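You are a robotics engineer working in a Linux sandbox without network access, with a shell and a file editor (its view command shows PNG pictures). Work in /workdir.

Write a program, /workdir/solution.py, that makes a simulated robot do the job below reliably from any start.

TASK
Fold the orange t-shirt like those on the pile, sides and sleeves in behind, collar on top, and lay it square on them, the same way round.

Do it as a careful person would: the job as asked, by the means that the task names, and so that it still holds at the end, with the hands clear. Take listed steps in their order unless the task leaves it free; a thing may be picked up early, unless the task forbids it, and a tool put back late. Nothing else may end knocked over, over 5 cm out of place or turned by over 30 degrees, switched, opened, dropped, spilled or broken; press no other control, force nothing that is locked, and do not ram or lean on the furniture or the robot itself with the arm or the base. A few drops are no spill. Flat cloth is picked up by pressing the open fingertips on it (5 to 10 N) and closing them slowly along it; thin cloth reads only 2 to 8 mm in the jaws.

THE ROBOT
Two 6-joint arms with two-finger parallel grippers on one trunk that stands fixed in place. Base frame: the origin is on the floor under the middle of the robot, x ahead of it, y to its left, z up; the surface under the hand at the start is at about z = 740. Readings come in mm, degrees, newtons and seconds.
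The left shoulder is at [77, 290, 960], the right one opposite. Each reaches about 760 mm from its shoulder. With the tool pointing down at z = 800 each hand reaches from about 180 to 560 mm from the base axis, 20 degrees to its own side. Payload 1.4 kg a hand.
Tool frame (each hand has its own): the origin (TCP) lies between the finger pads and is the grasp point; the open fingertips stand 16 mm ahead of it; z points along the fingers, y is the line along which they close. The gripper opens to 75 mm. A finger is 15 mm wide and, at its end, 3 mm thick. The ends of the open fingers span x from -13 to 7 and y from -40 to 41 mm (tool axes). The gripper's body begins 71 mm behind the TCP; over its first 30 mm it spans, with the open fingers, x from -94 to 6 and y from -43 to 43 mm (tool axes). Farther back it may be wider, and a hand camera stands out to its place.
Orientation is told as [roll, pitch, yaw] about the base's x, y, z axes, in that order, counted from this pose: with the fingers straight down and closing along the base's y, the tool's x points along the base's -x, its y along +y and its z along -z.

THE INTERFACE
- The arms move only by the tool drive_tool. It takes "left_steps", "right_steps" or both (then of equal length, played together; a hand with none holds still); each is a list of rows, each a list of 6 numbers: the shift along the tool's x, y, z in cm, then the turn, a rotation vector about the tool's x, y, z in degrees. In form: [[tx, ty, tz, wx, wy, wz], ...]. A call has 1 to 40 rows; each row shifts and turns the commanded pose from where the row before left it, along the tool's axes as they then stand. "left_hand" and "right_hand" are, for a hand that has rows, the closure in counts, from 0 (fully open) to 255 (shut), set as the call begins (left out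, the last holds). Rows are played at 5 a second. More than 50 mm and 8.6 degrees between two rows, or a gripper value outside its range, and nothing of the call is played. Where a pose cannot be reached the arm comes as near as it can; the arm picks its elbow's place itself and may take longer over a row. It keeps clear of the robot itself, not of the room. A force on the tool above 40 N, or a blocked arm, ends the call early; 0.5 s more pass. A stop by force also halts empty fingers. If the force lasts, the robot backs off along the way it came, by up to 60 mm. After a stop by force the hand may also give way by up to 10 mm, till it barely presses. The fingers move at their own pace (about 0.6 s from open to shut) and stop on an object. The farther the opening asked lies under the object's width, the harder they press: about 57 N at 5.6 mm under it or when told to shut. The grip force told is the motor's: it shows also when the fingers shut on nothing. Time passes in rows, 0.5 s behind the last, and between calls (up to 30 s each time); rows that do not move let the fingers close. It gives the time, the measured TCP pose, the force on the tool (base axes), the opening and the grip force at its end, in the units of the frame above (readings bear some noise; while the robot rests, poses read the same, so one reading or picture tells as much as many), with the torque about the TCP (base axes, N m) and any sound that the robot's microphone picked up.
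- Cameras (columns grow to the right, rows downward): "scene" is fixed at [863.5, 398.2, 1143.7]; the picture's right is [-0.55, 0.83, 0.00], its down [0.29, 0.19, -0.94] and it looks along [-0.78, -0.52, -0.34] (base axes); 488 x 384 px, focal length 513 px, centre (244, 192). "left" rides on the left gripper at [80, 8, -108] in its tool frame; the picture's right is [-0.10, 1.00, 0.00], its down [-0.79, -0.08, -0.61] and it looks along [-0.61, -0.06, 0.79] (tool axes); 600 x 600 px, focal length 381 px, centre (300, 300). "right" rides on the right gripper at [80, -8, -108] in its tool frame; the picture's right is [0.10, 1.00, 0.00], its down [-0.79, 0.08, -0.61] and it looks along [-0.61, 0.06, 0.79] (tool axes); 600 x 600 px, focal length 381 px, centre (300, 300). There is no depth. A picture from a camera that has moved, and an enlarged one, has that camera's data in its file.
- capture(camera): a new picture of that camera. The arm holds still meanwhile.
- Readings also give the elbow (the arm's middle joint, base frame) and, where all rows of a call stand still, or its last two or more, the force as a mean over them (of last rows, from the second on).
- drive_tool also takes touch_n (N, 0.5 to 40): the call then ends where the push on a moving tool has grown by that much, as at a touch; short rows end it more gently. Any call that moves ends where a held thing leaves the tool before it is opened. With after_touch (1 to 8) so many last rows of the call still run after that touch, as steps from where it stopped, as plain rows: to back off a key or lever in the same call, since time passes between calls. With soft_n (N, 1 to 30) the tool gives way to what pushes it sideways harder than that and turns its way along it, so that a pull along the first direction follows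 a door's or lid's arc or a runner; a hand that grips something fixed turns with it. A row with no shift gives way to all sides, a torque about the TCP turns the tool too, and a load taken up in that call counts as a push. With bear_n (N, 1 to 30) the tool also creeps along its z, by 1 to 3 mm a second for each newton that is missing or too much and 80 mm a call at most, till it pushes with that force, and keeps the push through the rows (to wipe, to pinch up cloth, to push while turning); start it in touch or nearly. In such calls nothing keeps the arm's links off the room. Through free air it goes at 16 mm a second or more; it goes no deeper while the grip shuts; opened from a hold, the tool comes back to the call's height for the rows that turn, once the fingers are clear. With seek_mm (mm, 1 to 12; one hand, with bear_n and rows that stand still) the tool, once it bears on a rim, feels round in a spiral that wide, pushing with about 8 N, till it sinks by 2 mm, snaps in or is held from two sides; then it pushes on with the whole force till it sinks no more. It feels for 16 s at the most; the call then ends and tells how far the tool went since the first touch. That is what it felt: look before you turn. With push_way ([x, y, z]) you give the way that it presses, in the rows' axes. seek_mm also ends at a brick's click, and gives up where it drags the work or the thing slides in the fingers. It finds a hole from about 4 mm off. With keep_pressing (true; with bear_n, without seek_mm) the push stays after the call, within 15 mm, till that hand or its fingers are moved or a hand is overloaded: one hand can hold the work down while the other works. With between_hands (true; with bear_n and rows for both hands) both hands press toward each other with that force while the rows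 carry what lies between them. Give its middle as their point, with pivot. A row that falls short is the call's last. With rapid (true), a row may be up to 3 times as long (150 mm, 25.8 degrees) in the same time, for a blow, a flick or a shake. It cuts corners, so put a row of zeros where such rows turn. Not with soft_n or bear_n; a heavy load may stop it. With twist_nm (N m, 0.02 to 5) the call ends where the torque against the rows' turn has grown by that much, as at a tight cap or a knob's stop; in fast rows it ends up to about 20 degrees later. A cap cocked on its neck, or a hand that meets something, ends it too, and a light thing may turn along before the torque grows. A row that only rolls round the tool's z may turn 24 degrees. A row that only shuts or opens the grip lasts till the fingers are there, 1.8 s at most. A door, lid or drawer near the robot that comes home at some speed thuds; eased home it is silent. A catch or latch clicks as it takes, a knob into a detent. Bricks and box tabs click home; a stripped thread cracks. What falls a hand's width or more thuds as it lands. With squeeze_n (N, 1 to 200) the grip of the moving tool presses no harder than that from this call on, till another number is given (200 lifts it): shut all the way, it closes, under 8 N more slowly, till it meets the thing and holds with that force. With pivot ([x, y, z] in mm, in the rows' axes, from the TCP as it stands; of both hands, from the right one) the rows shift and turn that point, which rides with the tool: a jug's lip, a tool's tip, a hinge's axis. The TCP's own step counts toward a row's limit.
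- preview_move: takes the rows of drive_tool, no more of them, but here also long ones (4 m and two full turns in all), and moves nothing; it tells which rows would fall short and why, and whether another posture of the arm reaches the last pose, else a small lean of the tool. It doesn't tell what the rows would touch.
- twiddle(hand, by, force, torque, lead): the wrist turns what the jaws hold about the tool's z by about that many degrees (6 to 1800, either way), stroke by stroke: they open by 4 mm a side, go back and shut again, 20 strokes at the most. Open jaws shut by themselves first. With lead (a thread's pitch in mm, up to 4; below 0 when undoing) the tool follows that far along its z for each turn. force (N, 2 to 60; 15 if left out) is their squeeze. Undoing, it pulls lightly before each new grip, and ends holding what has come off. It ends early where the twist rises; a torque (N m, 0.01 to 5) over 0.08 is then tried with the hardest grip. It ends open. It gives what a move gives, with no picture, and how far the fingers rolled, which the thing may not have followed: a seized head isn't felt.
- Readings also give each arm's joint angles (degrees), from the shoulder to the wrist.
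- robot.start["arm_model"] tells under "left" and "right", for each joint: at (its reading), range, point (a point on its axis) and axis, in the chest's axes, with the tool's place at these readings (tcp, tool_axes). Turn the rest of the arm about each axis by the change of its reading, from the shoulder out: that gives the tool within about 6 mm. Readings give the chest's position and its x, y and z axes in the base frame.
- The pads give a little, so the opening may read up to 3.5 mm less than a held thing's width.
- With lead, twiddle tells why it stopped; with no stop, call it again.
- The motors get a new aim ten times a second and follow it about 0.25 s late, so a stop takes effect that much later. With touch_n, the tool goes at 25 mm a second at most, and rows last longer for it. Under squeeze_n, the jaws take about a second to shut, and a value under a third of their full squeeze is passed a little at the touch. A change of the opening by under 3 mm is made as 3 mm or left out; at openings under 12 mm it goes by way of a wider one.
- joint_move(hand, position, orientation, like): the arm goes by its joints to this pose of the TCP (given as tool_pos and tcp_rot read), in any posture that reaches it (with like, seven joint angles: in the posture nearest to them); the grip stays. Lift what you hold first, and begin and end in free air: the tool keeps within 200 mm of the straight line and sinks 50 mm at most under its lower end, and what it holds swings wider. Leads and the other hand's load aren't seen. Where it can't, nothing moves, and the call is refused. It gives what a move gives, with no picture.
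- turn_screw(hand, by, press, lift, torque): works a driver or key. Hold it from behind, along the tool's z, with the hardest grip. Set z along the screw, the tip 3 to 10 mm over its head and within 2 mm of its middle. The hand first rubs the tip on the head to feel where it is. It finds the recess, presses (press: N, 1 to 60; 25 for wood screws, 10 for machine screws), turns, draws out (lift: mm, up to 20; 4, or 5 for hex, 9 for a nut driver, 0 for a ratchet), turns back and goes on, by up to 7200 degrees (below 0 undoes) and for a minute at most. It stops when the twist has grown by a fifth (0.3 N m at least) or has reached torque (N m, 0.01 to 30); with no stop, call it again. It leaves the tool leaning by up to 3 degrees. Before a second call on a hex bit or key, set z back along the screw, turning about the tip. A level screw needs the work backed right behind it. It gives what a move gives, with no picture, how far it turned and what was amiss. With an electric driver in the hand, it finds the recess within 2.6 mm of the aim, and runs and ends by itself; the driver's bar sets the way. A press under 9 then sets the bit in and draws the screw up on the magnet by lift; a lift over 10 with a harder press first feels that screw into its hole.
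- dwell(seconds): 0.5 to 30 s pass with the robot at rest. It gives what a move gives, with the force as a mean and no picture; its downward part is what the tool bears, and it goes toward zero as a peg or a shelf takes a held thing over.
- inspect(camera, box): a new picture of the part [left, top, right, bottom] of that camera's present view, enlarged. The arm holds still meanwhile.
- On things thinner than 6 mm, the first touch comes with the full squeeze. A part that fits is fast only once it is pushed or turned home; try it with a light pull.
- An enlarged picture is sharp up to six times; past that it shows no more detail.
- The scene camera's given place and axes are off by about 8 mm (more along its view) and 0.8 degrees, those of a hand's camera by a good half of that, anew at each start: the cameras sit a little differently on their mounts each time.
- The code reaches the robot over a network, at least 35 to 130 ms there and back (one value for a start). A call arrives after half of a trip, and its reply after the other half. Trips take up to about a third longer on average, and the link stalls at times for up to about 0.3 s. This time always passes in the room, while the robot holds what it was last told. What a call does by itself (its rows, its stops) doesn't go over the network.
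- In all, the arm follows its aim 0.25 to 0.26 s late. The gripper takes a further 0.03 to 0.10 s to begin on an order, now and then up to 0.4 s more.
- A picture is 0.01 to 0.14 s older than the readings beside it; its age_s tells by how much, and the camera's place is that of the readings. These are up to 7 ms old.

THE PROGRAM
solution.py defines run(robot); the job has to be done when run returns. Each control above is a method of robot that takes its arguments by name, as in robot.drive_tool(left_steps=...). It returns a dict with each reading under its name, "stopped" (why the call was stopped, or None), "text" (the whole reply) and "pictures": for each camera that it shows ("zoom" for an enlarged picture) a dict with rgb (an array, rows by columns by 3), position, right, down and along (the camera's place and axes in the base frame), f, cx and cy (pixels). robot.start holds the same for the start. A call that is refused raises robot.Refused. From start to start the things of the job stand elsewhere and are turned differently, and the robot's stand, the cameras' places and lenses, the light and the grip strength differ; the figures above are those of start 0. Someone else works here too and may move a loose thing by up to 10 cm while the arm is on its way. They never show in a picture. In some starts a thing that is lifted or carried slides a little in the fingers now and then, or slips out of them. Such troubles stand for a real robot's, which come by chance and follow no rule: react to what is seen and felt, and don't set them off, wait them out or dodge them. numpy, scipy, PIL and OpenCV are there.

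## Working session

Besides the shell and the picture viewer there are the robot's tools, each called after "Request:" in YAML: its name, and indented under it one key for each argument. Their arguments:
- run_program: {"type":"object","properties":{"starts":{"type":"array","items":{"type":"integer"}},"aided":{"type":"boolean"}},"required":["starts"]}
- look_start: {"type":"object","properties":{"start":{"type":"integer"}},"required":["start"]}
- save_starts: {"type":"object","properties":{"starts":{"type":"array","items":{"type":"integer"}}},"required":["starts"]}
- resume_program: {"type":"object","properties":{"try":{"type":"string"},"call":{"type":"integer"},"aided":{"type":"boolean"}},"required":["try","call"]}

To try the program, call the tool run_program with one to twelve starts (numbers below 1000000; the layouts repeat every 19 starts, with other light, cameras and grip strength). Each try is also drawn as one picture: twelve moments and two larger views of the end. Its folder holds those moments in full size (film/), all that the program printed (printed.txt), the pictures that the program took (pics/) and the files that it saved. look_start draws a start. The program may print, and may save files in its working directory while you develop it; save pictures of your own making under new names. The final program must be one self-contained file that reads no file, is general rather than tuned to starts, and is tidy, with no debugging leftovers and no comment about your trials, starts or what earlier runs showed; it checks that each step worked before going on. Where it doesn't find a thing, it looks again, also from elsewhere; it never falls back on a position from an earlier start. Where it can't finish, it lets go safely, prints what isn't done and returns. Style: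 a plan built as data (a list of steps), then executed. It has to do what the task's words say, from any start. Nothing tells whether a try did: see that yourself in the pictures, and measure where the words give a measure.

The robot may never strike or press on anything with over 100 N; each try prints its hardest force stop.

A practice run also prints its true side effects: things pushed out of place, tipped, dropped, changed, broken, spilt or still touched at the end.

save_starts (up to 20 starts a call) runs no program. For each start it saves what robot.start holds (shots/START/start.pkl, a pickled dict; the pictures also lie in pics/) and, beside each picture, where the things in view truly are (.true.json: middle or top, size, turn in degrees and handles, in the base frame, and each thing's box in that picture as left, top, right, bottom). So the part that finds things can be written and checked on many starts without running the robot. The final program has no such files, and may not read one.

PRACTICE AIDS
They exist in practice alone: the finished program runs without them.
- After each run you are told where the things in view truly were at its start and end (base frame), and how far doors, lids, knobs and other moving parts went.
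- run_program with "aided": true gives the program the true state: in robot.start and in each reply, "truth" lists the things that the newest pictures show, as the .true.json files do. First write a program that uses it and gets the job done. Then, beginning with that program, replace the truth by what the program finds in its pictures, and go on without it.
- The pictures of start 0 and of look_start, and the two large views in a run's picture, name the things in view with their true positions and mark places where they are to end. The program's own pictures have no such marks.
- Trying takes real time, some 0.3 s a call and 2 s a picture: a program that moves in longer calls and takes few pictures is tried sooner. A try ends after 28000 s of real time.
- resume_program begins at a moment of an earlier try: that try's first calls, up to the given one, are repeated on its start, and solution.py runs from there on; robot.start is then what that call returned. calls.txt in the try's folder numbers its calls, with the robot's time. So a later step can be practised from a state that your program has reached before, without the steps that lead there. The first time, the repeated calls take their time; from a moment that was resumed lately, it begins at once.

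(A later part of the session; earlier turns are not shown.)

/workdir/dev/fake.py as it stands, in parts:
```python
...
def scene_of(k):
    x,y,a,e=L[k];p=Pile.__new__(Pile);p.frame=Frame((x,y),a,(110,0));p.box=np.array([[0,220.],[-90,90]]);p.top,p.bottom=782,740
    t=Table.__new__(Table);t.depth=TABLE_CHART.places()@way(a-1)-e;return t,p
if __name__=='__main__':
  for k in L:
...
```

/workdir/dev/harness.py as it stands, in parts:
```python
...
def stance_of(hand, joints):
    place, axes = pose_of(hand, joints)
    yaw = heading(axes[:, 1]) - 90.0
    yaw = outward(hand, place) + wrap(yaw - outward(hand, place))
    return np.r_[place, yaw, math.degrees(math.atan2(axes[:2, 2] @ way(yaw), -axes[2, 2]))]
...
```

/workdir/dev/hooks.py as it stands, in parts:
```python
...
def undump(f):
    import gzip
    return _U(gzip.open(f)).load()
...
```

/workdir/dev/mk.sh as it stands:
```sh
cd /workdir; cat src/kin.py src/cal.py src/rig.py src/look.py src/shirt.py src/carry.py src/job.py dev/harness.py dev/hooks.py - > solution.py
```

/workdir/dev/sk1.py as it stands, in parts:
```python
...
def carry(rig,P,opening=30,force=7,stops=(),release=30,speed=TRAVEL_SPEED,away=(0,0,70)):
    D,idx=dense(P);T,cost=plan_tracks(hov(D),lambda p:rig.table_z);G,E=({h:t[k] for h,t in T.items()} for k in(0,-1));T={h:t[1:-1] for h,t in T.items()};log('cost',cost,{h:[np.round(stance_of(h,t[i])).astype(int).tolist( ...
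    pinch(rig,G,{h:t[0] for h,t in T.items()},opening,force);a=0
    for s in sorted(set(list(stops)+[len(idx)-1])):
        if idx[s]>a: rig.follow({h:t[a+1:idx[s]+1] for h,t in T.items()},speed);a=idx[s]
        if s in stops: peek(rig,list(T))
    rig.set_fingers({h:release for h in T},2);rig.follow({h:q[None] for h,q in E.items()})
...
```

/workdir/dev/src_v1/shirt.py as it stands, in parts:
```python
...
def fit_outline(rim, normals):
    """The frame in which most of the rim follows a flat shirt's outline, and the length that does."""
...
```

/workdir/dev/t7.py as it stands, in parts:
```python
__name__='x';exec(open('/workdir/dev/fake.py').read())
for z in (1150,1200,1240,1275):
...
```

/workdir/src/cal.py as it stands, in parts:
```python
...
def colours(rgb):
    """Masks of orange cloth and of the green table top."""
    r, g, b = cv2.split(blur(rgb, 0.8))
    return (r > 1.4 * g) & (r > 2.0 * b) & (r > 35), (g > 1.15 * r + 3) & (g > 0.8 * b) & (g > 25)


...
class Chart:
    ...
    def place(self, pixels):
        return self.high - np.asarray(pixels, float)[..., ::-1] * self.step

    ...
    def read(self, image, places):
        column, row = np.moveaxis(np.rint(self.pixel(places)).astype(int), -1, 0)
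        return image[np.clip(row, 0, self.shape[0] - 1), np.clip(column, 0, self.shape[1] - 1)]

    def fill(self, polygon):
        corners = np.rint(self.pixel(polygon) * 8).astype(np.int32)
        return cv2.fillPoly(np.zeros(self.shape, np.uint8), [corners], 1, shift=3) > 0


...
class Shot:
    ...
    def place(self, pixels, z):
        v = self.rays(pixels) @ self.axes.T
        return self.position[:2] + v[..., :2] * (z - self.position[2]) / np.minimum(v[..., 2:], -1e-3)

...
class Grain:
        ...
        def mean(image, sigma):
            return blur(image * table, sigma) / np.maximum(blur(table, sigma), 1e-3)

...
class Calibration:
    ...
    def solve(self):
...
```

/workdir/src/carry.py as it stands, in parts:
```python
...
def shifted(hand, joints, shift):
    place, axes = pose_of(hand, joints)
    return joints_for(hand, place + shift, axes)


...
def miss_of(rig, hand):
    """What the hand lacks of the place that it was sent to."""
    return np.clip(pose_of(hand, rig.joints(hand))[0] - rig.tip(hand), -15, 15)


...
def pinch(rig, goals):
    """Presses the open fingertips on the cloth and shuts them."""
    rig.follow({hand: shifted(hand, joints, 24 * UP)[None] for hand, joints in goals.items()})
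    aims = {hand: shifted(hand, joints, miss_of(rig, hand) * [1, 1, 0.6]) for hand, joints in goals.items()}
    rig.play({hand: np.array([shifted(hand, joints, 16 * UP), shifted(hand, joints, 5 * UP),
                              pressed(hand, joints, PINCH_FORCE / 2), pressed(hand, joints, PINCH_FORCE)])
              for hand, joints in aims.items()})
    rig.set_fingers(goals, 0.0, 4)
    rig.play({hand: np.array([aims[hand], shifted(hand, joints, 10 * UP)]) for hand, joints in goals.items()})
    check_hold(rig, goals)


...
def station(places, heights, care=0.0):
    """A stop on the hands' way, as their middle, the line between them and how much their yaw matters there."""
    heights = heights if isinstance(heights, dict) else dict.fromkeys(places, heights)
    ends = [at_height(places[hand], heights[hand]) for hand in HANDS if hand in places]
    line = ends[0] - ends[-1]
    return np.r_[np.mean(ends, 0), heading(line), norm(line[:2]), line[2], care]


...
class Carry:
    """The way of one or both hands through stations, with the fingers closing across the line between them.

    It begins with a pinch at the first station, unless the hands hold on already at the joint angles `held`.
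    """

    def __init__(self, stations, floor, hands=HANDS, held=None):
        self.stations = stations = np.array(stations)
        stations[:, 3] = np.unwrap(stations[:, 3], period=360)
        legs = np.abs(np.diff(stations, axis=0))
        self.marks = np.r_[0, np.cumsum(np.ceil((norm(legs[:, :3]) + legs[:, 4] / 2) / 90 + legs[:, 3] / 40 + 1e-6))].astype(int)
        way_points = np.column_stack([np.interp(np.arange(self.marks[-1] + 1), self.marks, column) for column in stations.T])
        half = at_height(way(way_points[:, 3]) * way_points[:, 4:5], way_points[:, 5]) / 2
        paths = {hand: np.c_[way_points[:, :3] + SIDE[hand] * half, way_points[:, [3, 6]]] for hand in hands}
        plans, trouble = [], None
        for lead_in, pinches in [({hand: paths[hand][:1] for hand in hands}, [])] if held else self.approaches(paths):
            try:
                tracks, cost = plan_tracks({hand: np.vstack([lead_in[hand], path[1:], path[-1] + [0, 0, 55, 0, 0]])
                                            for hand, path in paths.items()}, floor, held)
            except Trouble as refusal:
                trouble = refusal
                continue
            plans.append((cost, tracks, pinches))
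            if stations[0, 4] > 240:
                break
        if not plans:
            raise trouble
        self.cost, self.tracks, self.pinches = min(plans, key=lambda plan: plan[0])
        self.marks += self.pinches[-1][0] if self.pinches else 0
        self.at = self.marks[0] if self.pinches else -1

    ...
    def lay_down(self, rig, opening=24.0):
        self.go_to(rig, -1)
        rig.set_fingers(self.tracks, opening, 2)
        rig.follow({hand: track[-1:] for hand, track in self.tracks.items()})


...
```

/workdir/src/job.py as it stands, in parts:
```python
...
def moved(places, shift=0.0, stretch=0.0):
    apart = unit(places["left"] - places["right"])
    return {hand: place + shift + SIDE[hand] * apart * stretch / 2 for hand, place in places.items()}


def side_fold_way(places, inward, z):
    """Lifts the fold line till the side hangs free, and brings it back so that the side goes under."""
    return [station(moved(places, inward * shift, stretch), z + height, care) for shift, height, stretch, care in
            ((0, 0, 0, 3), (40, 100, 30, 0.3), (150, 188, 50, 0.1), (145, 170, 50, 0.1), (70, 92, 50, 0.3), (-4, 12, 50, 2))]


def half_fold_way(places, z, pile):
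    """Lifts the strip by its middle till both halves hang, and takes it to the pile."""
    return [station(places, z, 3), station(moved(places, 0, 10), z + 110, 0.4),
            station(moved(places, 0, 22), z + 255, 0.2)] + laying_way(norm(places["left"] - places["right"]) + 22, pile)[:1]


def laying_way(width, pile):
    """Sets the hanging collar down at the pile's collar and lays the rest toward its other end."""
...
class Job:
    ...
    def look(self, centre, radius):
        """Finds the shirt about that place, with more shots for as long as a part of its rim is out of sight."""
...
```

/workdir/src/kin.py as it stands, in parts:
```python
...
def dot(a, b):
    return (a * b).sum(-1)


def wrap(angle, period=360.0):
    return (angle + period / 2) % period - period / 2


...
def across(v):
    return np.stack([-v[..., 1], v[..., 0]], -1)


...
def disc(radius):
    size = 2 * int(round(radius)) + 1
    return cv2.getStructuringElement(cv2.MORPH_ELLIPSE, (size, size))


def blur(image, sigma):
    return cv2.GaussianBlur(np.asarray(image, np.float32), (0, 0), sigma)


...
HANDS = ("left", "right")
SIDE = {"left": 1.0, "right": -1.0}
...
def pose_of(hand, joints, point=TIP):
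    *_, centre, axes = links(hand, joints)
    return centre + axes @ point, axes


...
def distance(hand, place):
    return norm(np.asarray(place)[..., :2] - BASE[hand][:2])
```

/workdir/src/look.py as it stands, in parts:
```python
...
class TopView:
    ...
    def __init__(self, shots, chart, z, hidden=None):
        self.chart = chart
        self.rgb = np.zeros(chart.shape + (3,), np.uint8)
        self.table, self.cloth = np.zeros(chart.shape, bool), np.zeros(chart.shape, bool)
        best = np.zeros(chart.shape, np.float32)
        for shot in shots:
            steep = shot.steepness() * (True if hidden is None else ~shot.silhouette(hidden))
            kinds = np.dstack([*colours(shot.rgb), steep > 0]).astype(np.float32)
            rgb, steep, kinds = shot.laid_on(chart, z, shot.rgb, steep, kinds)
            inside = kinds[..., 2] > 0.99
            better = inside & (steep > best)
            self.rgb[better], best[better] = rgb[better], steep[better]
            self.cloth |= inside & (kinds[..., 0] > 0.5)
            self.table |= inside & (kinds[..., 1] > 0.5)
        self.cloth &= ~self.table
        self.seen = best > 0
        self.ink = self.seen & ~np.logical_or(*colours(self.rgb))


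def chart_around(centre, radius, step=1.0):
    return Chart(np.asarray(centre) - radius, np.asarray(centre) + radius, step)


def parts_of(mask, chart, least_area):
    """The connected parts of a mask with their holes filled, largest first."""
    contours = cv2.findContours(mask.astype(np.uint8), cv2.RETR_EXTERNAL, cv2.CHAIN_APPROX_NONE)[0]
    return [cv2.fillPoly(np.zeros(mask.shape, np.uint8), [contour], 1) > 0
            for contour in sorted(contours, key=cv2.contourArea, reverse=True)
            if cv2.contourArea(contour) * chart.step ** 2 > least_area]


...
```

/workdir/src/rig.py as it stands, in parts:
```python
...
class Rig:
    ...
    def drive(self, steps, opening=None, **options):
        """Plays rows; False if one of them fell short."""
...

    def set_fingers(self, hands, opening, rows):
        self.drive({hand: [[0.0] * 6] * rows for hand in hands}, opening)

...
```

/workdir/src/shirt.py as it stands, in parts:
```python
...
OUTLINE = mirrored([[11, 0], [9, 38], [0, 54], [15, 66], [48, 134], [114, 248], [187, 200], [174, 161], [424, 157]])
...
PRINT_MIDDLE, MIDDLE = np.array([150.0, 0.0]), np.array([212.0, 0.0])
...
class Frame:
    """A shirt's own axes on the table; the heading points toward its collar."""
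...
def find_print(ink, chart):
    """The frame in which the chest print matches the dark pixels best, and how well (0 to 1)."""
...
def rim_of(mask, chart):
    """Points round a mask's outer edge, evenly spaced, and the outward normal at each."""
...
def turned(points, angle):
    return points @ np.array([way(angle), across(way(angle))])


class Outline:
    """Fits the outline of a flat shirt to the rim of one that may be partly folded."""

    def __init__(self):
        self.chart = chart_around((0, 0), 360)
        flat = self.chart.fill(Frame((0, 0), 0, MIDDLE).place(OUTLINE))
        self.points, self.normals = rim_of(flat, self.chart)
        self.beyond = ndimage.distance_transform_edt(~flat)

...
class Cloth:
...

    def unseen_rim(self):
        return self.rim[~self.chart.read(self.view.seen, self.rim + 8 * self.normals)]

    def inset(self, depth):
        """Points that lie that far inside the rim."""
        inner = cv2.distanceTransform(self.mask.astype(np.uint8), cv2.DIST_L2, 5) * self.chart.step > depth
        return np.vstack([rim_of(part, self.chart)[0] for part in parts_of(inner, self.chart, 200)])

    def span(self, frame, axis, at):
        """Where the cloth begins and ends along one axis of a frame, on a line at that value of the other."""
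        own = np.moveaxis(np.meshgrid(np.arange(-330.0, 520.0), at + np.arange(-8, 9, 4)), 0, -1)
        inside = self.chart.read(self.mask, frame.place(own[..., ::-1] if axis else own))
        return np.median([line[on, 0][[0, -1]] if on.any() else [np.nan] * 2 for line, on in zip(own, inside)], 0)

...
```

```bash
cd /workdir; cat > dev/t8.py <<'E'
exec(open('/workdir/dev/fake.py').read().split("if __name__")[0])
def x1(A,W,side,hands,z=740.):
    own=np.array([[45,85*side],[400,85*side]])
    p=dict(zip(hands,A.place(own)));q=dict(zip(hands,W.place(own)));ia,iw=-side*A.left,-side*W.left
    st=[station(p,z,3),station(moved(p,ia*30,30),z+110,.2),station(moved(p,ia*60,50),z+370,.05)]
    st+=[station(moved(q,iw*s,50),z+h,c) for s,h,c in((360,370,.05),(350,325,.05),(170,170,.1),(80,92,.3),(-4,12,2))]
    return st
t,p=scene_of(0)
def rep(st):
    try:c=Carry(st,p.floor)
    except Trouble as e: return str(e)
    o=f'{c.cost:.1f}'
    for h in HANDS:
        o+=' '+h[0]+str([(int(wrap(stance_of(h,c.tracks[h][c.marks[k]])[3]-c.stations[k][3],180)),int(stance_of(h,c.tracks[h][c.marks[k]])[4])) for k in(0,-1)])
    return o
for th,y0,side,hands,wa in [(180,77,1,HANDS,80),(165,77,1,HANDS,80),(150,77,1,HANDS,80),(150,77,1,HANDS,95),(165,0,1,HANDS,80),(165,0,-1,HANDS,80),(150,0,-1,HANDS,80),(150,60,-1,HANDS,80),(180,77,-1,HANDS[::-1],-80),(180,0,-1,HANDS[::-1],-80),(195,77,1,HANDS[::-1],-80),(20,77,-1,HANDS,80),(0,77,1,HANDS,80),(0,0,1,HANDS,80)]:
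    t0=time.time();print(th,y0,side,hands[0],wa,rep(x1(Frame((465,y0),th,MIDDLE),Frame((440,110),wa,MIDDLE),side,hands)),round(time.time()-t0,1))
for y in(60,110,160):
  for a in(-100,-80,-60,0,30,60,80,95,105):
    f=Frame((440,y),a,MIDDLE);pl={h:f.place([220,76*SIDE[h]]) for h in HANDS};st=half_fold_way(pl,740,p)
    print(y,a,rep(st+laying_way(st[-1][4],p)[1:]),'|',*[rep(side_fold_way(dict(zip(HANDS if a>=0 else HANDS[::-1],f.place([[45,83*s],[400,83*s]]))),-s*f.left,740))+' |' for s in(1,-1)])
E
python3 dev/t8.py
```

```text
180 77 1 left 80 23.7 l[(0, 0), (0, 7)] r[(30, 43), (15, -14)] 0.5
165 77 1 left 80 20.2 l[(15, -14), (0, 7)] r[(15, 37), (15, -14)] 0.4
150 77 1 left 80 17.2 l[(0, -15), (0, 7)] r[(0, 31), (15, -14)] 0.4
150 77 1 left 95 15.6 l[(0, -15), (0, 0)] r[(0, 31), (0, 7)] 0.4
165 0 1 left 80 19.5 l[(15, -14), (0, 7)] r[(15, 31), (15, -14)] 0.4
165 0 -1 left 80 the right hand cannot reach [669.  33. 740.] 0.2
150 0 -1 left 80 23.7 l[(0, 0), (0, 0)] r[(45, 44), (0, -15)] 0.5
150 60 -1 left 80 the right hand cannot reach [670.  40. 740.] 0.2
180 77 -1 right -80 27.2 l[(-15, 44), (0, 8)] r[(-44, -14), (0, 0)] 0.4
180 0 -1 right -80 23.3 l[(-30, 44), (0, 8)] r[(-30, 0), (0, 0)] 0.3
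195 77 1 right -80 the left hand cannot reach [ 132.  272. 1110.] 0.1
20 77 -1 left 80 11.3 l[(-14, 43), (0, 8)] r[(0, 0), (0, 16)] 0.4
0 77 1 left 80 22.8 l[(-29, 44), (0, 0)] r[(-30, -14), (0, 0)] 0.4
0 0 1 left 80 18.3 l[(-15, 30), (0, 0)] r[(-29, -15), (0, 0)] 0.4
60 -100 37.2 l[(75, 31), (0, 55)] r[(15, 43), (-14, 7)] | 2.5 l[(0, 0), (0, 0)] r[(0, 8), (0, 7)] | 3.6 l[(0, -14), (0, -15)] r[(0, 0), (0, 0)] |
60 -80 24.8 l[(45, 24), (0, 55)] r[(0, 43), (-14, 7)] | 3.2 l[(0, 0), (0, 0)] r[(0, -15), (0, -14)] | 4.0 l[(0, 0), (0, 0)] r[(0, 0), (0, 0)] |
60 -60 19.3 l[(30, 30), (0, 55)] r[(0, 38), (-14, 7)] | 9.5 l[(0, 0), (0, 0)] r[(30, 44), (30, 44)] | 4.3 l[(0, -14), (0, -14)] r[(0, 8), (0, 16)] |
60 0 12.3 l[(0, 30), (0, 55)] r[(0, 30), (-14, 7)] | 10.9 l[(-14, 30), (0, 31)] r[(-30, -14), (-29, -29)] | 11.4 l[(-15, 44), (-15, 43)] r[(-30, -14), (-30, -29)] |
60 30 12.7 l[(0, 38), (0, 55)] r[(0, -14), (0, -14)] | the right hand cannot reach [212.  29. 752.] | 3.9 l[(0, 44), (-15, 44)] r[(0, 0), (0, 0)] |
60 60 18.5 l[(0, 44), (0, 55)] r[(60, 23), (0, 0)] | 3.1 l[(0, 0), (0, 0)] r[(0, 0), (0, 0)] | 3.8 l[(0, 43), (-14, 31)] r[(0, 0), (0, 0)] |
60 80 18.4 l[(0, 44), (0, 55)] r[(60, 23), (0, 0)] | 3.6 l[(0, -14), (0, -14)] r[(0, 0), (0, 0)] | 2.5 l[(0, 0), (0, 8)] r[(0, 8), (0, 7)] |
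60 95 19.9 l[(0, 38), (0, 55)] r[(60, 24), (0, 0)] | 3.9 l[(0, 0), (0, 0)] r[(0, 0), (0, 0)] | 2.6 l[(0, 0), (0, 8)] r[(0, 16), (0, 15)] |
60 105 19.9 l[(0, 44), (0, 55)] r[(60, 31), (0, 0)] | 4.1 l[(0, -14), (0, -14)] r[(0, -15), (0, -15)] | 4.4 l[(0, 0), (0, 0)] r[(-15, -14), (-15, -15)] |
110 -100 40.2 l[(75, 30), (0, 55)] r[(14, 43), (-14, 7)] | 2.4 l[(0, 8), (0, 8)] r[(0, 15), (0, 15)] | 3.3 l[(0, 0), (0, 0)] r[(0, 0), (0, 0)] |
110 -80 26.4 l[(45, 23), (0, 55)] r[(0, 44), (-14, 7)] | 3.7 l[(0, 0), (0, 0)] r[(0, 38), (-15, 24)] | 4.0 l[(0, -14), (0, -15)] r[(0, 0), (0, 0)] |
110 -60 19.4 l[(30, 31), (0, 55)] r[(0, 38), (-14, 7)] | 15.4 l[(0, 0), (0, 0)] r[(45, 44), (45, 44)] | 5.3 l[(0, -14), (0, -14)] r[(0, 8), (0, 24)] |
110 0 12.7 l[(0, 30), (0, 55)] r[(0, 30), (-14, 7)] | 14.0 l[(-30, 31), (0, 31)] r[(-29, -14), (-30, -29)] | 11.3 l[(0, 38), (0, 43)] r[(-30, -15), (-29, -29)] |
110 30 14.0 l[(0, 24), (0, 55)] r[(0, 38), (-14, 7)] | the right hand cannot reach [212.  79. 752.] | 2.9 l[(0, 38), (0, 43)] r[(0, 0), (0, 0)] |
110 60 19.7 l[(0, 37), (0, 55)] r[(60, 23), (0, 0)] | 2.7 l[(0, 0), (0, 0)] r[(0, 0), (0, 0)] | 2.7 l[(0, 24), (0, 38)] r[(0, 0), (0, 0)] |
110 80 20.3 l[(0, 44), (0, 55)] r[(60, 31), (0, 0)] | 3.5 l[(0, 0), (0, 0)] r[(0, 0), (0, 0)] | 2.4 l[(0, 8), (0, 8)] r[(0, 8), (0, 7)] |
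110 95 21.1 l[(0, 44), (0, 55)] r[(60, 38), (0, 0)] | 3.9 l[(0, -14), (0, -14)] r[(0, 0), (0, 0)] | 2.7 l[(0, 0), (0, 0)] r[(0, 23), (0, 23)] |
110 105 21.2 l[(-15, 43), (0, 55)] r[(60, 38), (0, 0)] | 4.2 l[(0, -14), (0, -14)] r[(0, 0), (0, 0)] | 4.7 l[(0, 0), (0, 0)] r[(-15, 38), (-15, 38)] |
160 -100 44.9 l[(-45, 7), (75, 67)] r[(30, 43), (-15, 24)] | 2.4 l[(0, 8), (0, 16)] r[(0, 16), (0, 15)] | 3.0 l[(0, 0), (0, 0)] r[(0, 0), (0, 0)] |
160 -80 30.0 l[(60, 24), (0, 55)] r[(0, 43), (-14, 7)] | 4.5 l[(0, 0), (0, 0)] r[(-15, 37), (-14, 37)] | 4.0 l[(0, -14), (0, -14)] r[(0, 0), (0, 0)] |
160 -60 20.7 l[(30, 23), (0, 55)] r[(0, 43), (-14, 7)] | 22.3 l[(0, 0), (0, 0)] r[(-59, 44), (-60, 43)] | 5.6 l[(0, -14), (0, -15)] r[(0, 8), (0, 23)] |
160 0 12.9 l[(0, 31), (0, 55)] r[(0, 31), (-14, 7)] | the arms would be in each other's way | 11.9 l[(0, 30), (0, 37)] r[(-29, -15), (-30, -29)] |
160 30 14.8 l[(0, 23), (0, 55)] r[(-15, 44), (-14, 7)] | the right hand cannot reach [212. 129. 752.] | 2.7 l[(0, 31), (0, 37)] r[(0, 0), (0, 0)] |
160 60 22.2 l[(-15, 44), (0, 55)] r[(60, 31), (0, 0)] | 2.5 l[(0, 0), (0, 0)] r[(0, 0), (0, 0)] | 2.4 l[(0, 24), (0, 31)] r[(0, 7), (0, 7)] |
160 80 22.1 l[(-14, 43), (0, 55)] r[(60, 38), (0, 0)] | 3.1 l[(0, 0), (0, 0)] r[(0, 0), (0, 0)] | 2.4 l[(0, 8), (0, 16)] r[(0, 15), (0, 16)] |
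160 95 24.1 l[(-15, 43), (0, 55)] r[(60, 43), (0, 0)] | 3.8 l[(0, -14), (0, -14)] r[(0, 0), (0, 0)] | 2.9 l[(0, 0), (0, 0)] r[(0, 30), (0, 30)] |
160 105 24.0 l[(0, 44), (0, 55)] r[(60, 44), (0, 0)] | 4.3 l[(0, -14), (0, -14)] r[(0, 0), (0, 7)] | 5.2 l[(0, 0), (0, 0)] r[(-15, 43), (-15, 43)] |
```

```bash
cd /workdir; cat > dev/t9.py <<'E'
exec(open('/workdir/dev/t8.py').read().split("for th,y0")[0])
for x in(455,485):
 for y in(0,60,110,150):
  for a in(0,10,20):
    f=Frame((x,y),a,MIDDLE);pl={h:f.place([220,76*SIDE[h]]) for h in HANDS};st=half_fold_way(pl,740,p)
    print(x,y,a,'touch',*[int(distance(h,f.place([-25,143*SIDE[h]]))) for h in HANDS],'near',int(f.place([400,85])[0]),'|',*[rep(side_fold_way(dict(zip(HANDS,f.place([[45,85*s],[400,85*s]]))),-s*f.left,740))+' |' for s in(1,-1)],rep(st+laying_way(st[-1][4],p)[1:]))
E
python3 dev/t9.py
```

```text
455 0 0 touch 651 651 near 267 | 11.4 l[(-14, 31), (0, 38)] r[(-29, -14), (-29, -30)] | the left hand cannot reach [622. -85. 740.] | 11.9 l[(0, 38), (0, 55)] r[(0, -14), (0, -14)]
455 0 10 touch 614 683 near 255 | 8.6 l[(0, 24), (-15, 30)] r[(-30, -14), (-15, -29)] | the left hand cannot reach [660. -54. 752.] | 11.7 l[(0, 38), (0, 55)] r[(0, -14), (0, -14)]
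455 0 20 touch 575 710 near 249 | 5.7 l[(-15, 24), (0, 31)] r[(15, -14), (-15, -30)] | the left hand cannot reach [666. -18. 752.] | 12.0 l[(0, 38), (0, 55)] r[(0, -14), (0, -14)]
455 60 0 touch 639 668 near 267 | 13.7 l[(-30, 30), (0, 38)] r[(-29, -14), (-30, -29)] | 11.7 l[(0, 44), (-29, 43)] r[(-15, 15), (-30, 38)] | 12.2 l[(0, 30), (0, 55)] r[(0, 31), (-14, 7)]
455 60 10 touch 606 703 near 255 | 9.5 l[(0, 24), (0, 31)] r[(-29, -14), (-30, -29)] | 7.7 l[(-15, 43), (-30, 44)] r[(-15, -15), (0, -14)] | 12.0 l[(0, 38), (0, 55)] r[(0, -14), (0, -14)]
455 60 20 touch 569 733 near 249 | 9.9 l[(-29, 24), (0, 24)] r[(15, -14), (-15, -29)] | 5.3 l[(-15, 44), (-15, 43)] r[(0, 0), (0, -14)] | 12.5 l[(0, 37), (0, 55)] r[(0, -14), (0, -14)]
455 110 0 touch 633 686 near 267 | 17.0 l[(0, 31), (-15, 38)] r[(-45, -14), (-30, -29)] | 10.7 l[(-14, 44), (0, 44)] r[(-14, 15), (-29, 38)] | 12.7 l[(0, 30), (0, 55)] r[(0, 30), (-14, 7)]
455 110 10 touch 603 723 near 255 | 11.0 l[(0, 31), (0, 24)] r[(-30, -14), (-30, -29)] | 6.7 l[(-14, 37), (0, 44)] r[(-15, -15), (-15, -14)] | 12.7 l[(0, 24), (0, 55)] r[(0, 38), (-14, 7)]
455 110 20 touch 569 756 near 249 | 14.3 l[(0, 37), (0, 24)] r[(45, 0), (-30, -29)] | 3.8 l[(0, 44), (-15, 44)] r[(0, 0), (0, -14)] | 13.0 l[(0, 16), (0, 55)] r[(0, 43), (-14, 7)]
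455 150 0 touch 632 702 near 267 | 18.9 l[(0, 30), (0, 38)] r[(-45, 44), (-45, 43)] | 12.5 l[(-15, 38), (0, 38)] r[(-29, -14), (-29, -30)] | 12.8 l[(0, 31), (0, 55)] r[(0, 31), (-14, 7)]
455 150 10 touch 604 741 near 255 | the arms would be in each other's way | 9.1 l[(0, 37), (-15, 37)] r[(-29, -14), (-15, -14)] | 12.9 l[(0, 24), (0, 55)] r[(0, 38), (-14, 7)]
455 150 20 touch 572 775 near 249 | 15.4 l[(0, 15), (0, 24)] r[(-30, 31), (-45, 44)] | 3.5 l[(0, 37), (0, 43)] r[(0, 0), (15, 0)] | 13.5 l[(0, 16), (0, 55)] r[(0, 43), (-14, 7)]
485 0 0 touch 680 680 near 297 | 13.8 l[(-15, 43), (-15, 43)] r[(-15, 0), (-30, 38)] | the left hand cannot reach [652. -85. 740.] | 12.0 l[(0, 31), (0, 55)] r[(0, 31), (-14, 7)]
485 0 10 touch 644 711 near 285 | 9.0 l[(0, 31), (-14, 37)] r[(-29, -15), (-15, -14)] | the left hand cannot reach [664. -55. 740.] | 11.6 l[(0, 38), (0, 55)] r[(0, -14), (0, -14)]
485 0 20 touch 604 739 near 279 | 5.0 l[(0, 38), (0, 31)] r[(15, 0), (0, -14)] | the left hand cannot reach [671. -23. 740.] | 12.1 l[(0, 23), (0, 55)] r[(0, 38), (-14, 7)]
485 60 0 touch 669 696 near 297 | 17.2 l[(-14, 38), (-15, 44)] r[(-45, -14), (-30, -29)] | the left hand cannot reach [677. -29. 752.] | 12.2 l[(0, 30), (0, 55)] r[(0, 30), (-14, 7)]
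485 60 10 touch 636 731 near 285 | 8.7 l[(0, 37), (0, 37)] r[(-15, 8), (-30, 24)] | the left hand cannot reach [690.   6. 752.] | 12.2 l[(0, 30), (0, 55)] r[(0, 31), (-14, 7)]
485 60 20 touch 599 761 near 279 | 5.5 l[(0, 24), (-15, 23)] r[(14, 0), (0, -15)] | the left hand cannot reach [696.  42. 752.] | 12.7 l[(0, 38), (0, 55)] r[(0, -15), (0, -14)]
485 110 0 touch 663 713 near 297 | 19.6 l[(-14, 30), (0, 38)] r[(-45, 44), (-45, 43)] | the left hand cannot reach [677.  21. 752.] | 12.6 l[(0, 24), (0, 55)] r[(0, 38), (-14, 7)]
485 110 10 touch 633 750 near 285 | 14.6 l[(0, 31), (-15, 38)] r[(-45, -14), (-29, -14)] | 7.3 l[(-15, 44), (-30, 43)] r[(0, 0), (15, 0)] | 12.8 l[(0, 24), (0, 55)] r[(0, 38), (-14, 7)]
485 110 20 touch 599 782 near 279 | 10.0 l[(0, 24), (0, 30)] r[(-30, 7), (-30, 23)] | 6.0 l[(-15, 44), (-29, 43)] r[(0, 8), (0, 0)] | 13.6 l[(0, 23), (0, 55)] r[(0, 37), (-14, 7)]
485 150 0 touch 662 729 near 297 | 25.2 l[(0, 31), (-14, 38)] r[(-59, 37), (-45, 43)] | 14.9 l[(-15, 44), (-29, 44)] r[(-15, 0), (-15, 15)] | 12.8 l[(0, 23), (0, 55)] r[(0, 38), (-14, 7)]
485 150 10 touch 634 767 near 285 | 22.7 l[(0, 24), (0, 37)] r[(45, 44), (-45, -14)] | 7.3 l[(0, 43), (-15, 44)] r[(0, 7), (15, 0)] | 13.2 l[(0, 23), (0, 55)] r[(0, 38), (-14, 7)]
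485 150 20 touch 602 801 near 279 | 12.8 l[(0, 38), (0, 38)] r[(-30, 15), (-30, 24)] | 3.8 l[(0, 43), (-15, 44)] r[(0, 0), (0, 0)] | 14.7 l[(0, 24), (0, 55)] r[(-15, 44), (-14, 7)]
```

```bash
cd /workdir; cat > dev/t10.py <<'E'
exec(open('/workdir/dev/t8.py').read().split("for th,y0")[0])
import glob
for f in sorted(glob.glob('/workdir/runs/023_*/state_*.pkl')):
    job,calls,tr=undump(f);c=job.shirt
    ink=cv2.morphologyEx((c.mask&c.view.ink).astype(np.uint8),cv2.MORPH_OPEN,disc(2))
    inner=cv2.erode(c.mask.astype(np.uint8),disc(8))
    print(f[14:],int(c.area),round(c.print_score,2),ink.sum(),(ink*inner).sum())
for y in(60,110,160):
  for a in(45,60,80,95):
    f=Frame((440,y),a,MIDDLE);pl={h:f.place([220,76*SIDE[h]]) for h in HANDS};st=half_fold_way(pl,740,p);st[0][-1]=12
    st=st+laying_way(st[-1][4],p)[1:];c=Carry(st,p.floor)
    print(y,a,rep(st),c.pinches)
    if y==110 and a==60:
        for i in range(len(c.tracks['left'])): print('   ',*[np.round(stance_of(h,t[i])).astype(int) for h,t in c.tracks.items()])
E
python3 dev/t10.py
```

```text
023_start0/state_015.pkl 35363 0.22 17 0
023_start0/state_028.pkl 88698 0.17 138 0
023_start0/state_038.pkl 89005 0.14 22 0
023_start0/state_053.pkl 89016 0.17 81 0
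023_start0/state_064.pkl 131211 0.7 1605 1275
023_start0/state_080.pkl 102392 0.22 17 0
023_start2/state_015.pkl 35131 0.23 62 0
023_start2/state_032.pkl 94298 0.18 17 0
023_start2/state_045.pkl 98563 0.19 0 0
023_start2/state_059.pkl 91288 0.25 353 4
023_start2/state_073.pkl 85065 0.14 0 0
023_start2/state_086.pkl 95951 0.22 0 0
023_start6/state_015.pkl 35700 0.25 61 0
023_start6/state_029.pkl 120902 0.47 916 442
023_start6/state_043.pkl 93421 0.13 33 0
023_start6/state_058.pkl 59206 0.16 17 0
023_start6/state_075.pkl 51590 0.15 0 0
023_start6/state_091.pkl 51589 0.15 0 0
023_start9/state_015.pkl 34557 0.2 17 0
023_start9/state_029.pkl 115084 0.25 128 0
023_start9/state_040.pkl 94680 0.8 2147 2079
023_start9/state_051.pkl 90669 0.23 59 0
023_start9/state_066.pkl 66755 0.1 0 0
023_start9/state_080.pkl 70134 0.25 32 0
60 45 15.4 l[(0, 44), (0, 55)] r[(0, 15), (-14, 7)] [(1, ('left', 'right'))]
60 60 24.5 l[(0, 44), (0, 55)] r[(60, 23), (0, 0)] [(1, ('right',)), (4, ('left',))]
60 80 24.4 l[(0, 44), (0, 55)] r[(60, 23), (0, 0)] [(1, ('right',)), (4, ('left',))]
60 95 26.7 l[(0, 44), (0, 55)] r[(60, 31), (0, 0)] [(1, ('right',)), (4, ('left',))]
110 45 22.3 l[(0, 15), (0, 55)] r[(-30, -29), (0, -14)] [(1, ('right',)), (4, ('left',))]
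110 60 27.7 l[(0, 37), (0, 55)] r[(60, 23), (0, 0)] [(1, ('right',)), (4, ('left',))]
    [370 291 890 -15  38] [502  65 795 -30  55]
    [370 291 890 -15  38] [502  65 740 -15  31]
    [370 191 830 -30  38] [502  65 750   0  24]
    [370 141 795 -30  44] [502  65 750  15  24]
    [370 141 740 -30  38] [502  65 750  30  24]
    [368 142 795 -45  44] [504  64 795  15  38]
    [366 144 850 -45  44] [506  63 850  15  38]
    [363 145 923 -45  44] [509  61 923  15  38]
    [361 147 995 -45  44] [511  60 995  15  44]
    [ 385   92 1000  -53   44] [ 522  -16 1000    7   38]
    [ 411   37 1006  -62   44] [ 530  -90 1006   -2   38]
    [ 439  -20 1011  -55   44] [ 538 -163 1011  -10   38]
    [ 467  -79 1016  -64   55] [ 544 -235 1016  -19   38]
    [ 496 -139 1021  -72   67] [ 550 -304 1021  -27   38]
    [ 526 -201 1027  -66   80] [ 555 -372 1027  -36   38]
    [ 556 -264 1032  -59   95] [ 560 -438 1032  -44   44]
    [ 569 -264  994  -59   95] [ 573 -438  994  -44   44]
    [ 528 -265  956  -59   80] [ 531 -439  956  -44   31]
    [ 486 -266  917  -74   80] [ 490 -440  917  -59   24]
    [ 449 -266  880  -74   67] [ 452 -440  880  -59   16]
    [ 411 -267  844  -89   67] [ 415 -441  844  -74    8]
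    [ 371 -268  808  -89   55] [ 375 -442  808  -89    0]
    [ 371 -268  863  -89   55] [ 375 -442  863  -89    0]
110 80 26.8 l[(0, 44), (0, 55)] r[(60, 31), (0, 0)] [(1, ('right',)), (4, ('left',))]
110 95 27.9 l[(0, 44), (0, 55)] r[(60, 38), (0, 0)] [(1, ('right',)), (4, ('left',))]
160 45 28.7 l[(0, 31), (0, 55)] r[(-30, 44), (-14, 7)] [(1, ('left', 'right'))]
160 60 34.4 l[(0, 43), (0, 55)] r[(60, 31), (0, 0)] [(1, ('right',)), (4, ('left',))]
160 80 30.7 l[(0, 44), (0, 55)] r[(60, 38), (0, 0)] [(1, ('right',)), (4, ('left',))]
160 95 32.6 l[(0, 44), (0, 55)] r[(60, 43), (0, 0)] [(1, ('right',)), (4, ('left',))]
```

```bash
cd /workdir; cat > dev/t11.py <<'E'
exec(open('/workdir/dev/fake.py').read().split("if __name__")[0])
def tile(ims,C,name='a'):
    ims=list(ims);H=max(i.shape[0] for i in ims);W=max(i.shape[1] for i in ims)
    ims=[cv2.copyMakeBorder(i if i.ndim==3 else np.dstack([i]*3),0,H-i.shape[0]+2,0,W-i.shape[1]+2,cv2.BORDER_CONSTANT) for i in ims]
    while len(ims)%C: ims.append(ims[0]*0)
    cv2.imwrite(f'/workdir/pics/{name}.png',np.vstack([np.hstack(ims[i:i+C]) for i in range(0,len(ims),C)])[:,:,::-1])
if __name__=='__main__':
  ims=[];ms=[]
  for f in ['023_start0/state_064.pkl','023_start9/state_040.pkl','023_start6/state_029.pkl']:
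    job,calls,tr=undump('/workdir/runs/'+f);c=job.shirt;im=c.view.rgb
    print(np.median(im[c.mask],0),[c.chart.read(im,c.print_frame.place(p)) for p in([120,33],[120,-33],[183,20],[183,-20])])
    r,g,b=cv2.split(blur(im,.8));q=(g+b)/(r+1)/2
    ims.append(im[100:700,100:700]);ms.append(np.clip((q-np.median(q[c.mask]))*800+50,0,255).astype(np.uint8)[100:700,100:700])
  tile(ims+ms,3)
E
python3 dev/t11.py
```

```text
[221. 113.  54.] [array([94, 65, 55], dtype=uint8), array([93, 64, 53], dtype=uint8), array([102,  71,  60], dtype=uint8), array([85, 59, 50], dtype=uint8)]
[174.  96.  50.] [array([69, 52, 47], dtype=uint8), array([168,  95,  54], dtype=uint8), array([66, 52, 48], dtype=uint8), array([79, 58, 52], dtype=uint8)]
[238. 112.  49.] [array([228, 105,  49], dtype=uint8), array([255, 137,  68], dtype=uint8), array([105, 120, 103], dtype=uint8), array([117, 135, 117], dtype=uint8)]
```

View /workdir/pics/a.png

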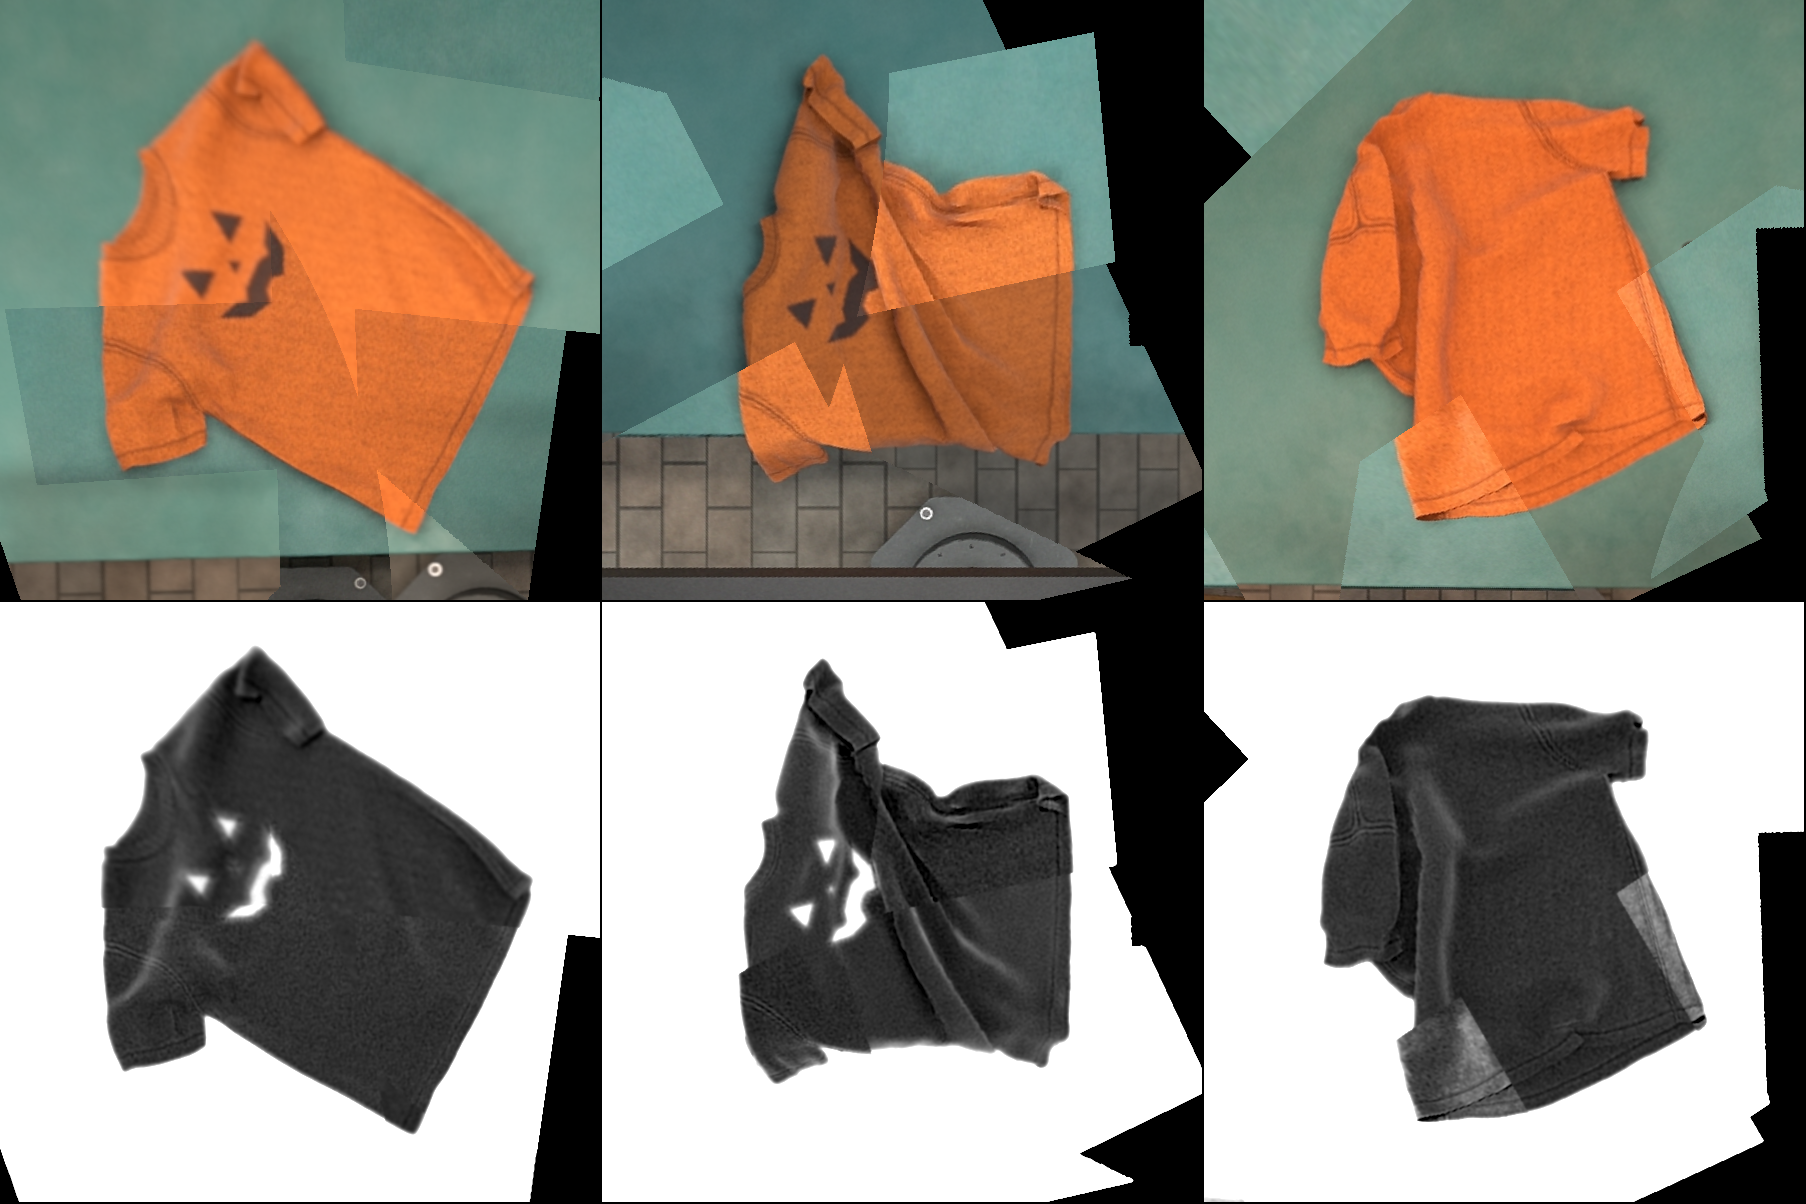

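```bash
cd /workdir; mkdir -p dev/src_v2; cp src/*.py dev/src_v2/
python3 - <<'E'
import re
def sub(f,a,b):
    s=open(f).read();assert s.count(a)==1,(f,a,s.count(a));open(f,'w').write(s.replace(a,b))
def cut(f,a,b,new=''):
    s=open(f).read();i=s.index(a);j=s.index(b,i) if b else len(s);open(f,'w').write(s[:i]+new+s[j:])
open('dev/ed.py','w').write('''def sub(f,a,b):
    f='/workdir/'+f;s=open(f).read();assert s.count(a)==1,(f,a,s.count(a));open(f,'w').write(s.replace(a,b))
def cut(f,a,b,new=''):
    f='/workdir/'+f;s=open(f).read();i=s.index(a);j=s.index(b,i) if b else len(s);open(f,'w').write(s[:i]+new+s[j:])
''')
sub('src/look.py','''        self.ink = self.seen & ~np.logical_or(*colours(self.rgb))
''','''        red, _, blue = cv2.split(blur(self.rgb, 0.8) + 1)
        patch = np.ones((int(36 / chart.step),) * 2, np.uint8)
        self.ink = (self.seen & ~self.table & (red < 0.72 * cv2.morphologyEx(red, cv2.MORPH_CLOSE, patch))
                    & (blue / red > 1.3 * cv2.morphologyEx(blue / red, cv2.MORPH_OPEN, patch)))
''')
cut('src/shirt.py','class Outline:','    def unseen_rim','''def fit_outline(rim, normals, guess):
    """The frame near the guess in which the rim follows the outline of a flat shirt best."""
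    chart = chart_around((0, 0), 300)
    outline, outward_normals = rim_of(chart.fill(Frame((0, 0), 0, MIDDLE).place(OUTLINE)), chart)
    tree, place, angle = cKDTree(np.c_[rim, 25 * normals]), guess.place(MIDDLE), guess.angle
    for tolerance in (16.0, 12.0, 9.0, 9.0):
        arms = turned(outline, angle)
        gap, nearest = tree.query(np.c_[place + arms, 25 * turned(outward_normals, angle)])
        weight, normal = np.exp(-0.5 * (gap / tolerance) ** 2), normals[nearest]
        slopes = np.c_[normal, np.radians(dot(across(arms), normal))]
        change = np.linalg.solve(slopes.T * weight @ slopes + 3 * np.eye(3),
                                 slopes.T * weight @ dot(rim[nearest] - place - arms, normal))
        place, angle = place + change[:2], angle + change[2]
    return Frame(place, wrap(angle), MIDDLE)


class Cloth:
    """One patch of orange cloth in a top view."""

    def __init__(self, view, mask):
        self.view, self.chart, self.mask = view, view.chart, mask
        self.rim, self.normals = rim_of(mask, self.chart)
        self.middle = self.chart.place(np.argwhere(mask).mean(0)[::-1])
        self.depth = cv2.distanceTransform(mask.astype(np.uint8), cv2.DIST_L2, 5) * self.chart.step
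        ink = view.ink & (self.depth > 8)
        self.front_up = ink.sum() * self.chart.step ** 2 > 600
        self.frame, self.print_score = find_print(ink, self.chart)

''')
cut('src/shirt.py','        inner = cv2.distanceTransform(self.mask','    def span','''        return np.vstack([rim_of(part, self.chart)[0] for part in parts_of(self.depth > depth, self.chart, 100)])

''')
sub('src/carry.py','def __init__(self, stations, floor, hands=HANDS, held=None):','def __init__(self, stations, floor, twist=0.0, hands=HANDS, held=None):')
sub('src/carry.py','way_points[:, [3, 6]]]','way_points[:, [3, 6]] + [twist, 0]]')
sub('src/carry.py','''    """The way of one or both hands through stations, with the fingers closing across the line between them.

''','''    """The way of one or both hands through stations; without twist the fingers close across the line between them.

''')
sub('src/carry.py','''    aims = {hand: shifted(hand, joints, miss_of(rig, hand) * [1, 1, 0.6]) for hand, joints in goals.items()}
''','''    skid = {hand: 9.0 * pose_of(hand, joints)[1][:, 2] * [1, 1, 0] for hand, joints in goals.items()}
    aims = {hand: shifted(hand, joints, miss_of(rig, hand) * [1, 1, 0.6] - skid[hand]) for hand, joints in goals.items()}
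''')
sub('src/carry.py','rig.set_fingers(goals, 0.0, 4)','rig.set_fingers(goals, 0.0)')
sub('src/carry.py','rig.set_fingers(self.tracks, opening, 2)','rig.set_fingers(self.tracks, opening)')
sub('src/rig.py','''    def set_fingers(self, hands, opening, rows):
        self.drive({hand: [[0.0] * 6] * rows for hand in hands}, opening)''','''    def set_fingers(self, hands, opening):
        self.drive({hand: [[0.0] * 6] for hand in hands}, opening)''')
E
grep -n "sim.*| l[0-9] .* w [0-9]\.[0-9] " runs/023_start2/log.txt | head -0; grep -B1 -h " l4 .* w [0-9]\.[0-9] " runs/023_start[26]/log.txt | cut -c1-120 | head -40; cut -c1-400 runs/023_start2/calls.txt | sed -n 17,24p
```

```text
18 real 71 sim 27.4  | l4 [591 164 763 -72  32] miss [-19   4 -48] F [-3.9  2.9 14.8] w 36.1 | r4 [402 270 742  62  47] 
19 real 133 sim 33.6  | l4 [589 160 763 -72  33] miss [-18   8 -48] F [-2.5  1.7 14.4] w 8.4 | r4 [404 270 742  62  47] 
--
35 real 372 sim 67.3  | l4 [684 301 765 -26  42] miss [-29   0 -60] F [-1.6 -0.4  9.4] w 35.9 | r4 [389 -19 739  65   1]
36 real 449 sim 73.5  | l4 [686 298 764 -26  42] miss [-31   3 -60] F [-3.9 -0.5 10.2] w 7.8 | r4 [390 -20 739  65   1] 
--
48 real 607 sim 98.7  | l4 [678 345 749   7  40] miss [-21  -4 -45] F [-2.3 -0.2  6.9] w 35.7 | r4 [426 251 743  68  45]
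49 real 634 sim 101.1  | l4 [682 342 749   6  40] miss [-25   0 -46] F [-2.6 -0.6  7.2] w 3.4 | r4 [427 252 743  68  46]
--
62 real 803 sim 130.2  | l4 [640 165 747 -20  32] miss [-20   3 -42] F [-3.2  1.3  7.5] w 35.5 | r4 [324 -94 741  71   1
63 real 878 sim 136.3  | l4 [642 165 747 -20  33] miss [-22   3 -42] F [-2.1  0.4  7.5] w 8.4 | r4 [325 -94 741  71   1]
--
76 real 1002 sim 161.7  | l4 [687 378 748  19  40] miss [-20  -5 -47] F [-0.3  1.3  4.9] w 35.7 | r4 [399  54 741  65  1
77 real 1045 sim 167.8  | l4 [691 375 748  19  40] miss [-23  -2 -47] F [-1.8 -0.3  7.1] w 6.7 | r4 [402  54 741  65  17
--
18 real 68 sim 27.9  | l4 [519 293 740  16   8] miss [ -7  -3 -16] F [0.8 0.6 6.6] w 36.0 | r4 [587  78 750  46  46] mis
19 real 91 sim 30.0  | l4 [520 290 739  16   8] miss [ -8   0 -15] F [-1.5  0.   5.9] w 2.6 | r4 [586  82 750  46  47] m
--
32 real 230 sim 56.0  | l4 [694 282 738 -13  39] miss [-23  -2 -32] F [-0.4 -0.1  5.2] w 35.7 | r4 [405 -23 741  62   0]
33 real 246 sim 58.2  | l4 [695 278 738 -13  39] miss [-24   2 -32] F [ 0.6 -0.   5.4] w 2.3 | r4 [407 -25 741  62   0] 
--
46 real 370 sim 84.6  | l4 [675 391 739   8  38] miss [-20  -4 -34] F [-0.2 -0.3  6.3] w 36.0 | r4 [624 -27 741   8  38]
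47 real 388 sim 86.4  | l4 [677 389 740   8  39] miss [-22  -2 -34] F [-1.6 -0.5  5.8] w 2.3 | r4 [625 -26 741   8  38] 
--
61 real 538 sim 112.8  | l4 [686 399 742  13  39] miss [-24  -5 -36] F [-4.3  0.4  7. ] w 36.0 | r4 [667 -39 742  13  44
62 real 551 sim 114.4  | l4 [688 395 742  12  40] miss [-26  -1 -37] F [-2.6 -0.4  6. ] w 2.9 | r4 [668 -38 742  13  45]
--
78 real 668 sim 143.6  | l4 [677 373 742  14  39] miss [-22  -5 -34] F [-0.9 -0.4  5.2] w 35.7 | r4 [670 -68 743  -1  46
79 real 682 sim 145.2  | l4 [680 370 742  13  40] miss [-25  -2 -34] F [-1.2 -0.7  5.7] w 3.2 | r4 [670 -66 744  -1  46]
17 26.1 s drive_tool
18 27.4 s drive_tool
19 33.6 s drive_tool
20 35.0 s drive_tool
21 36.0 s drive_tool
22 39.6 s drive_tool
23 40.9 s drive_tool
24 41.6 s drive_tool
```

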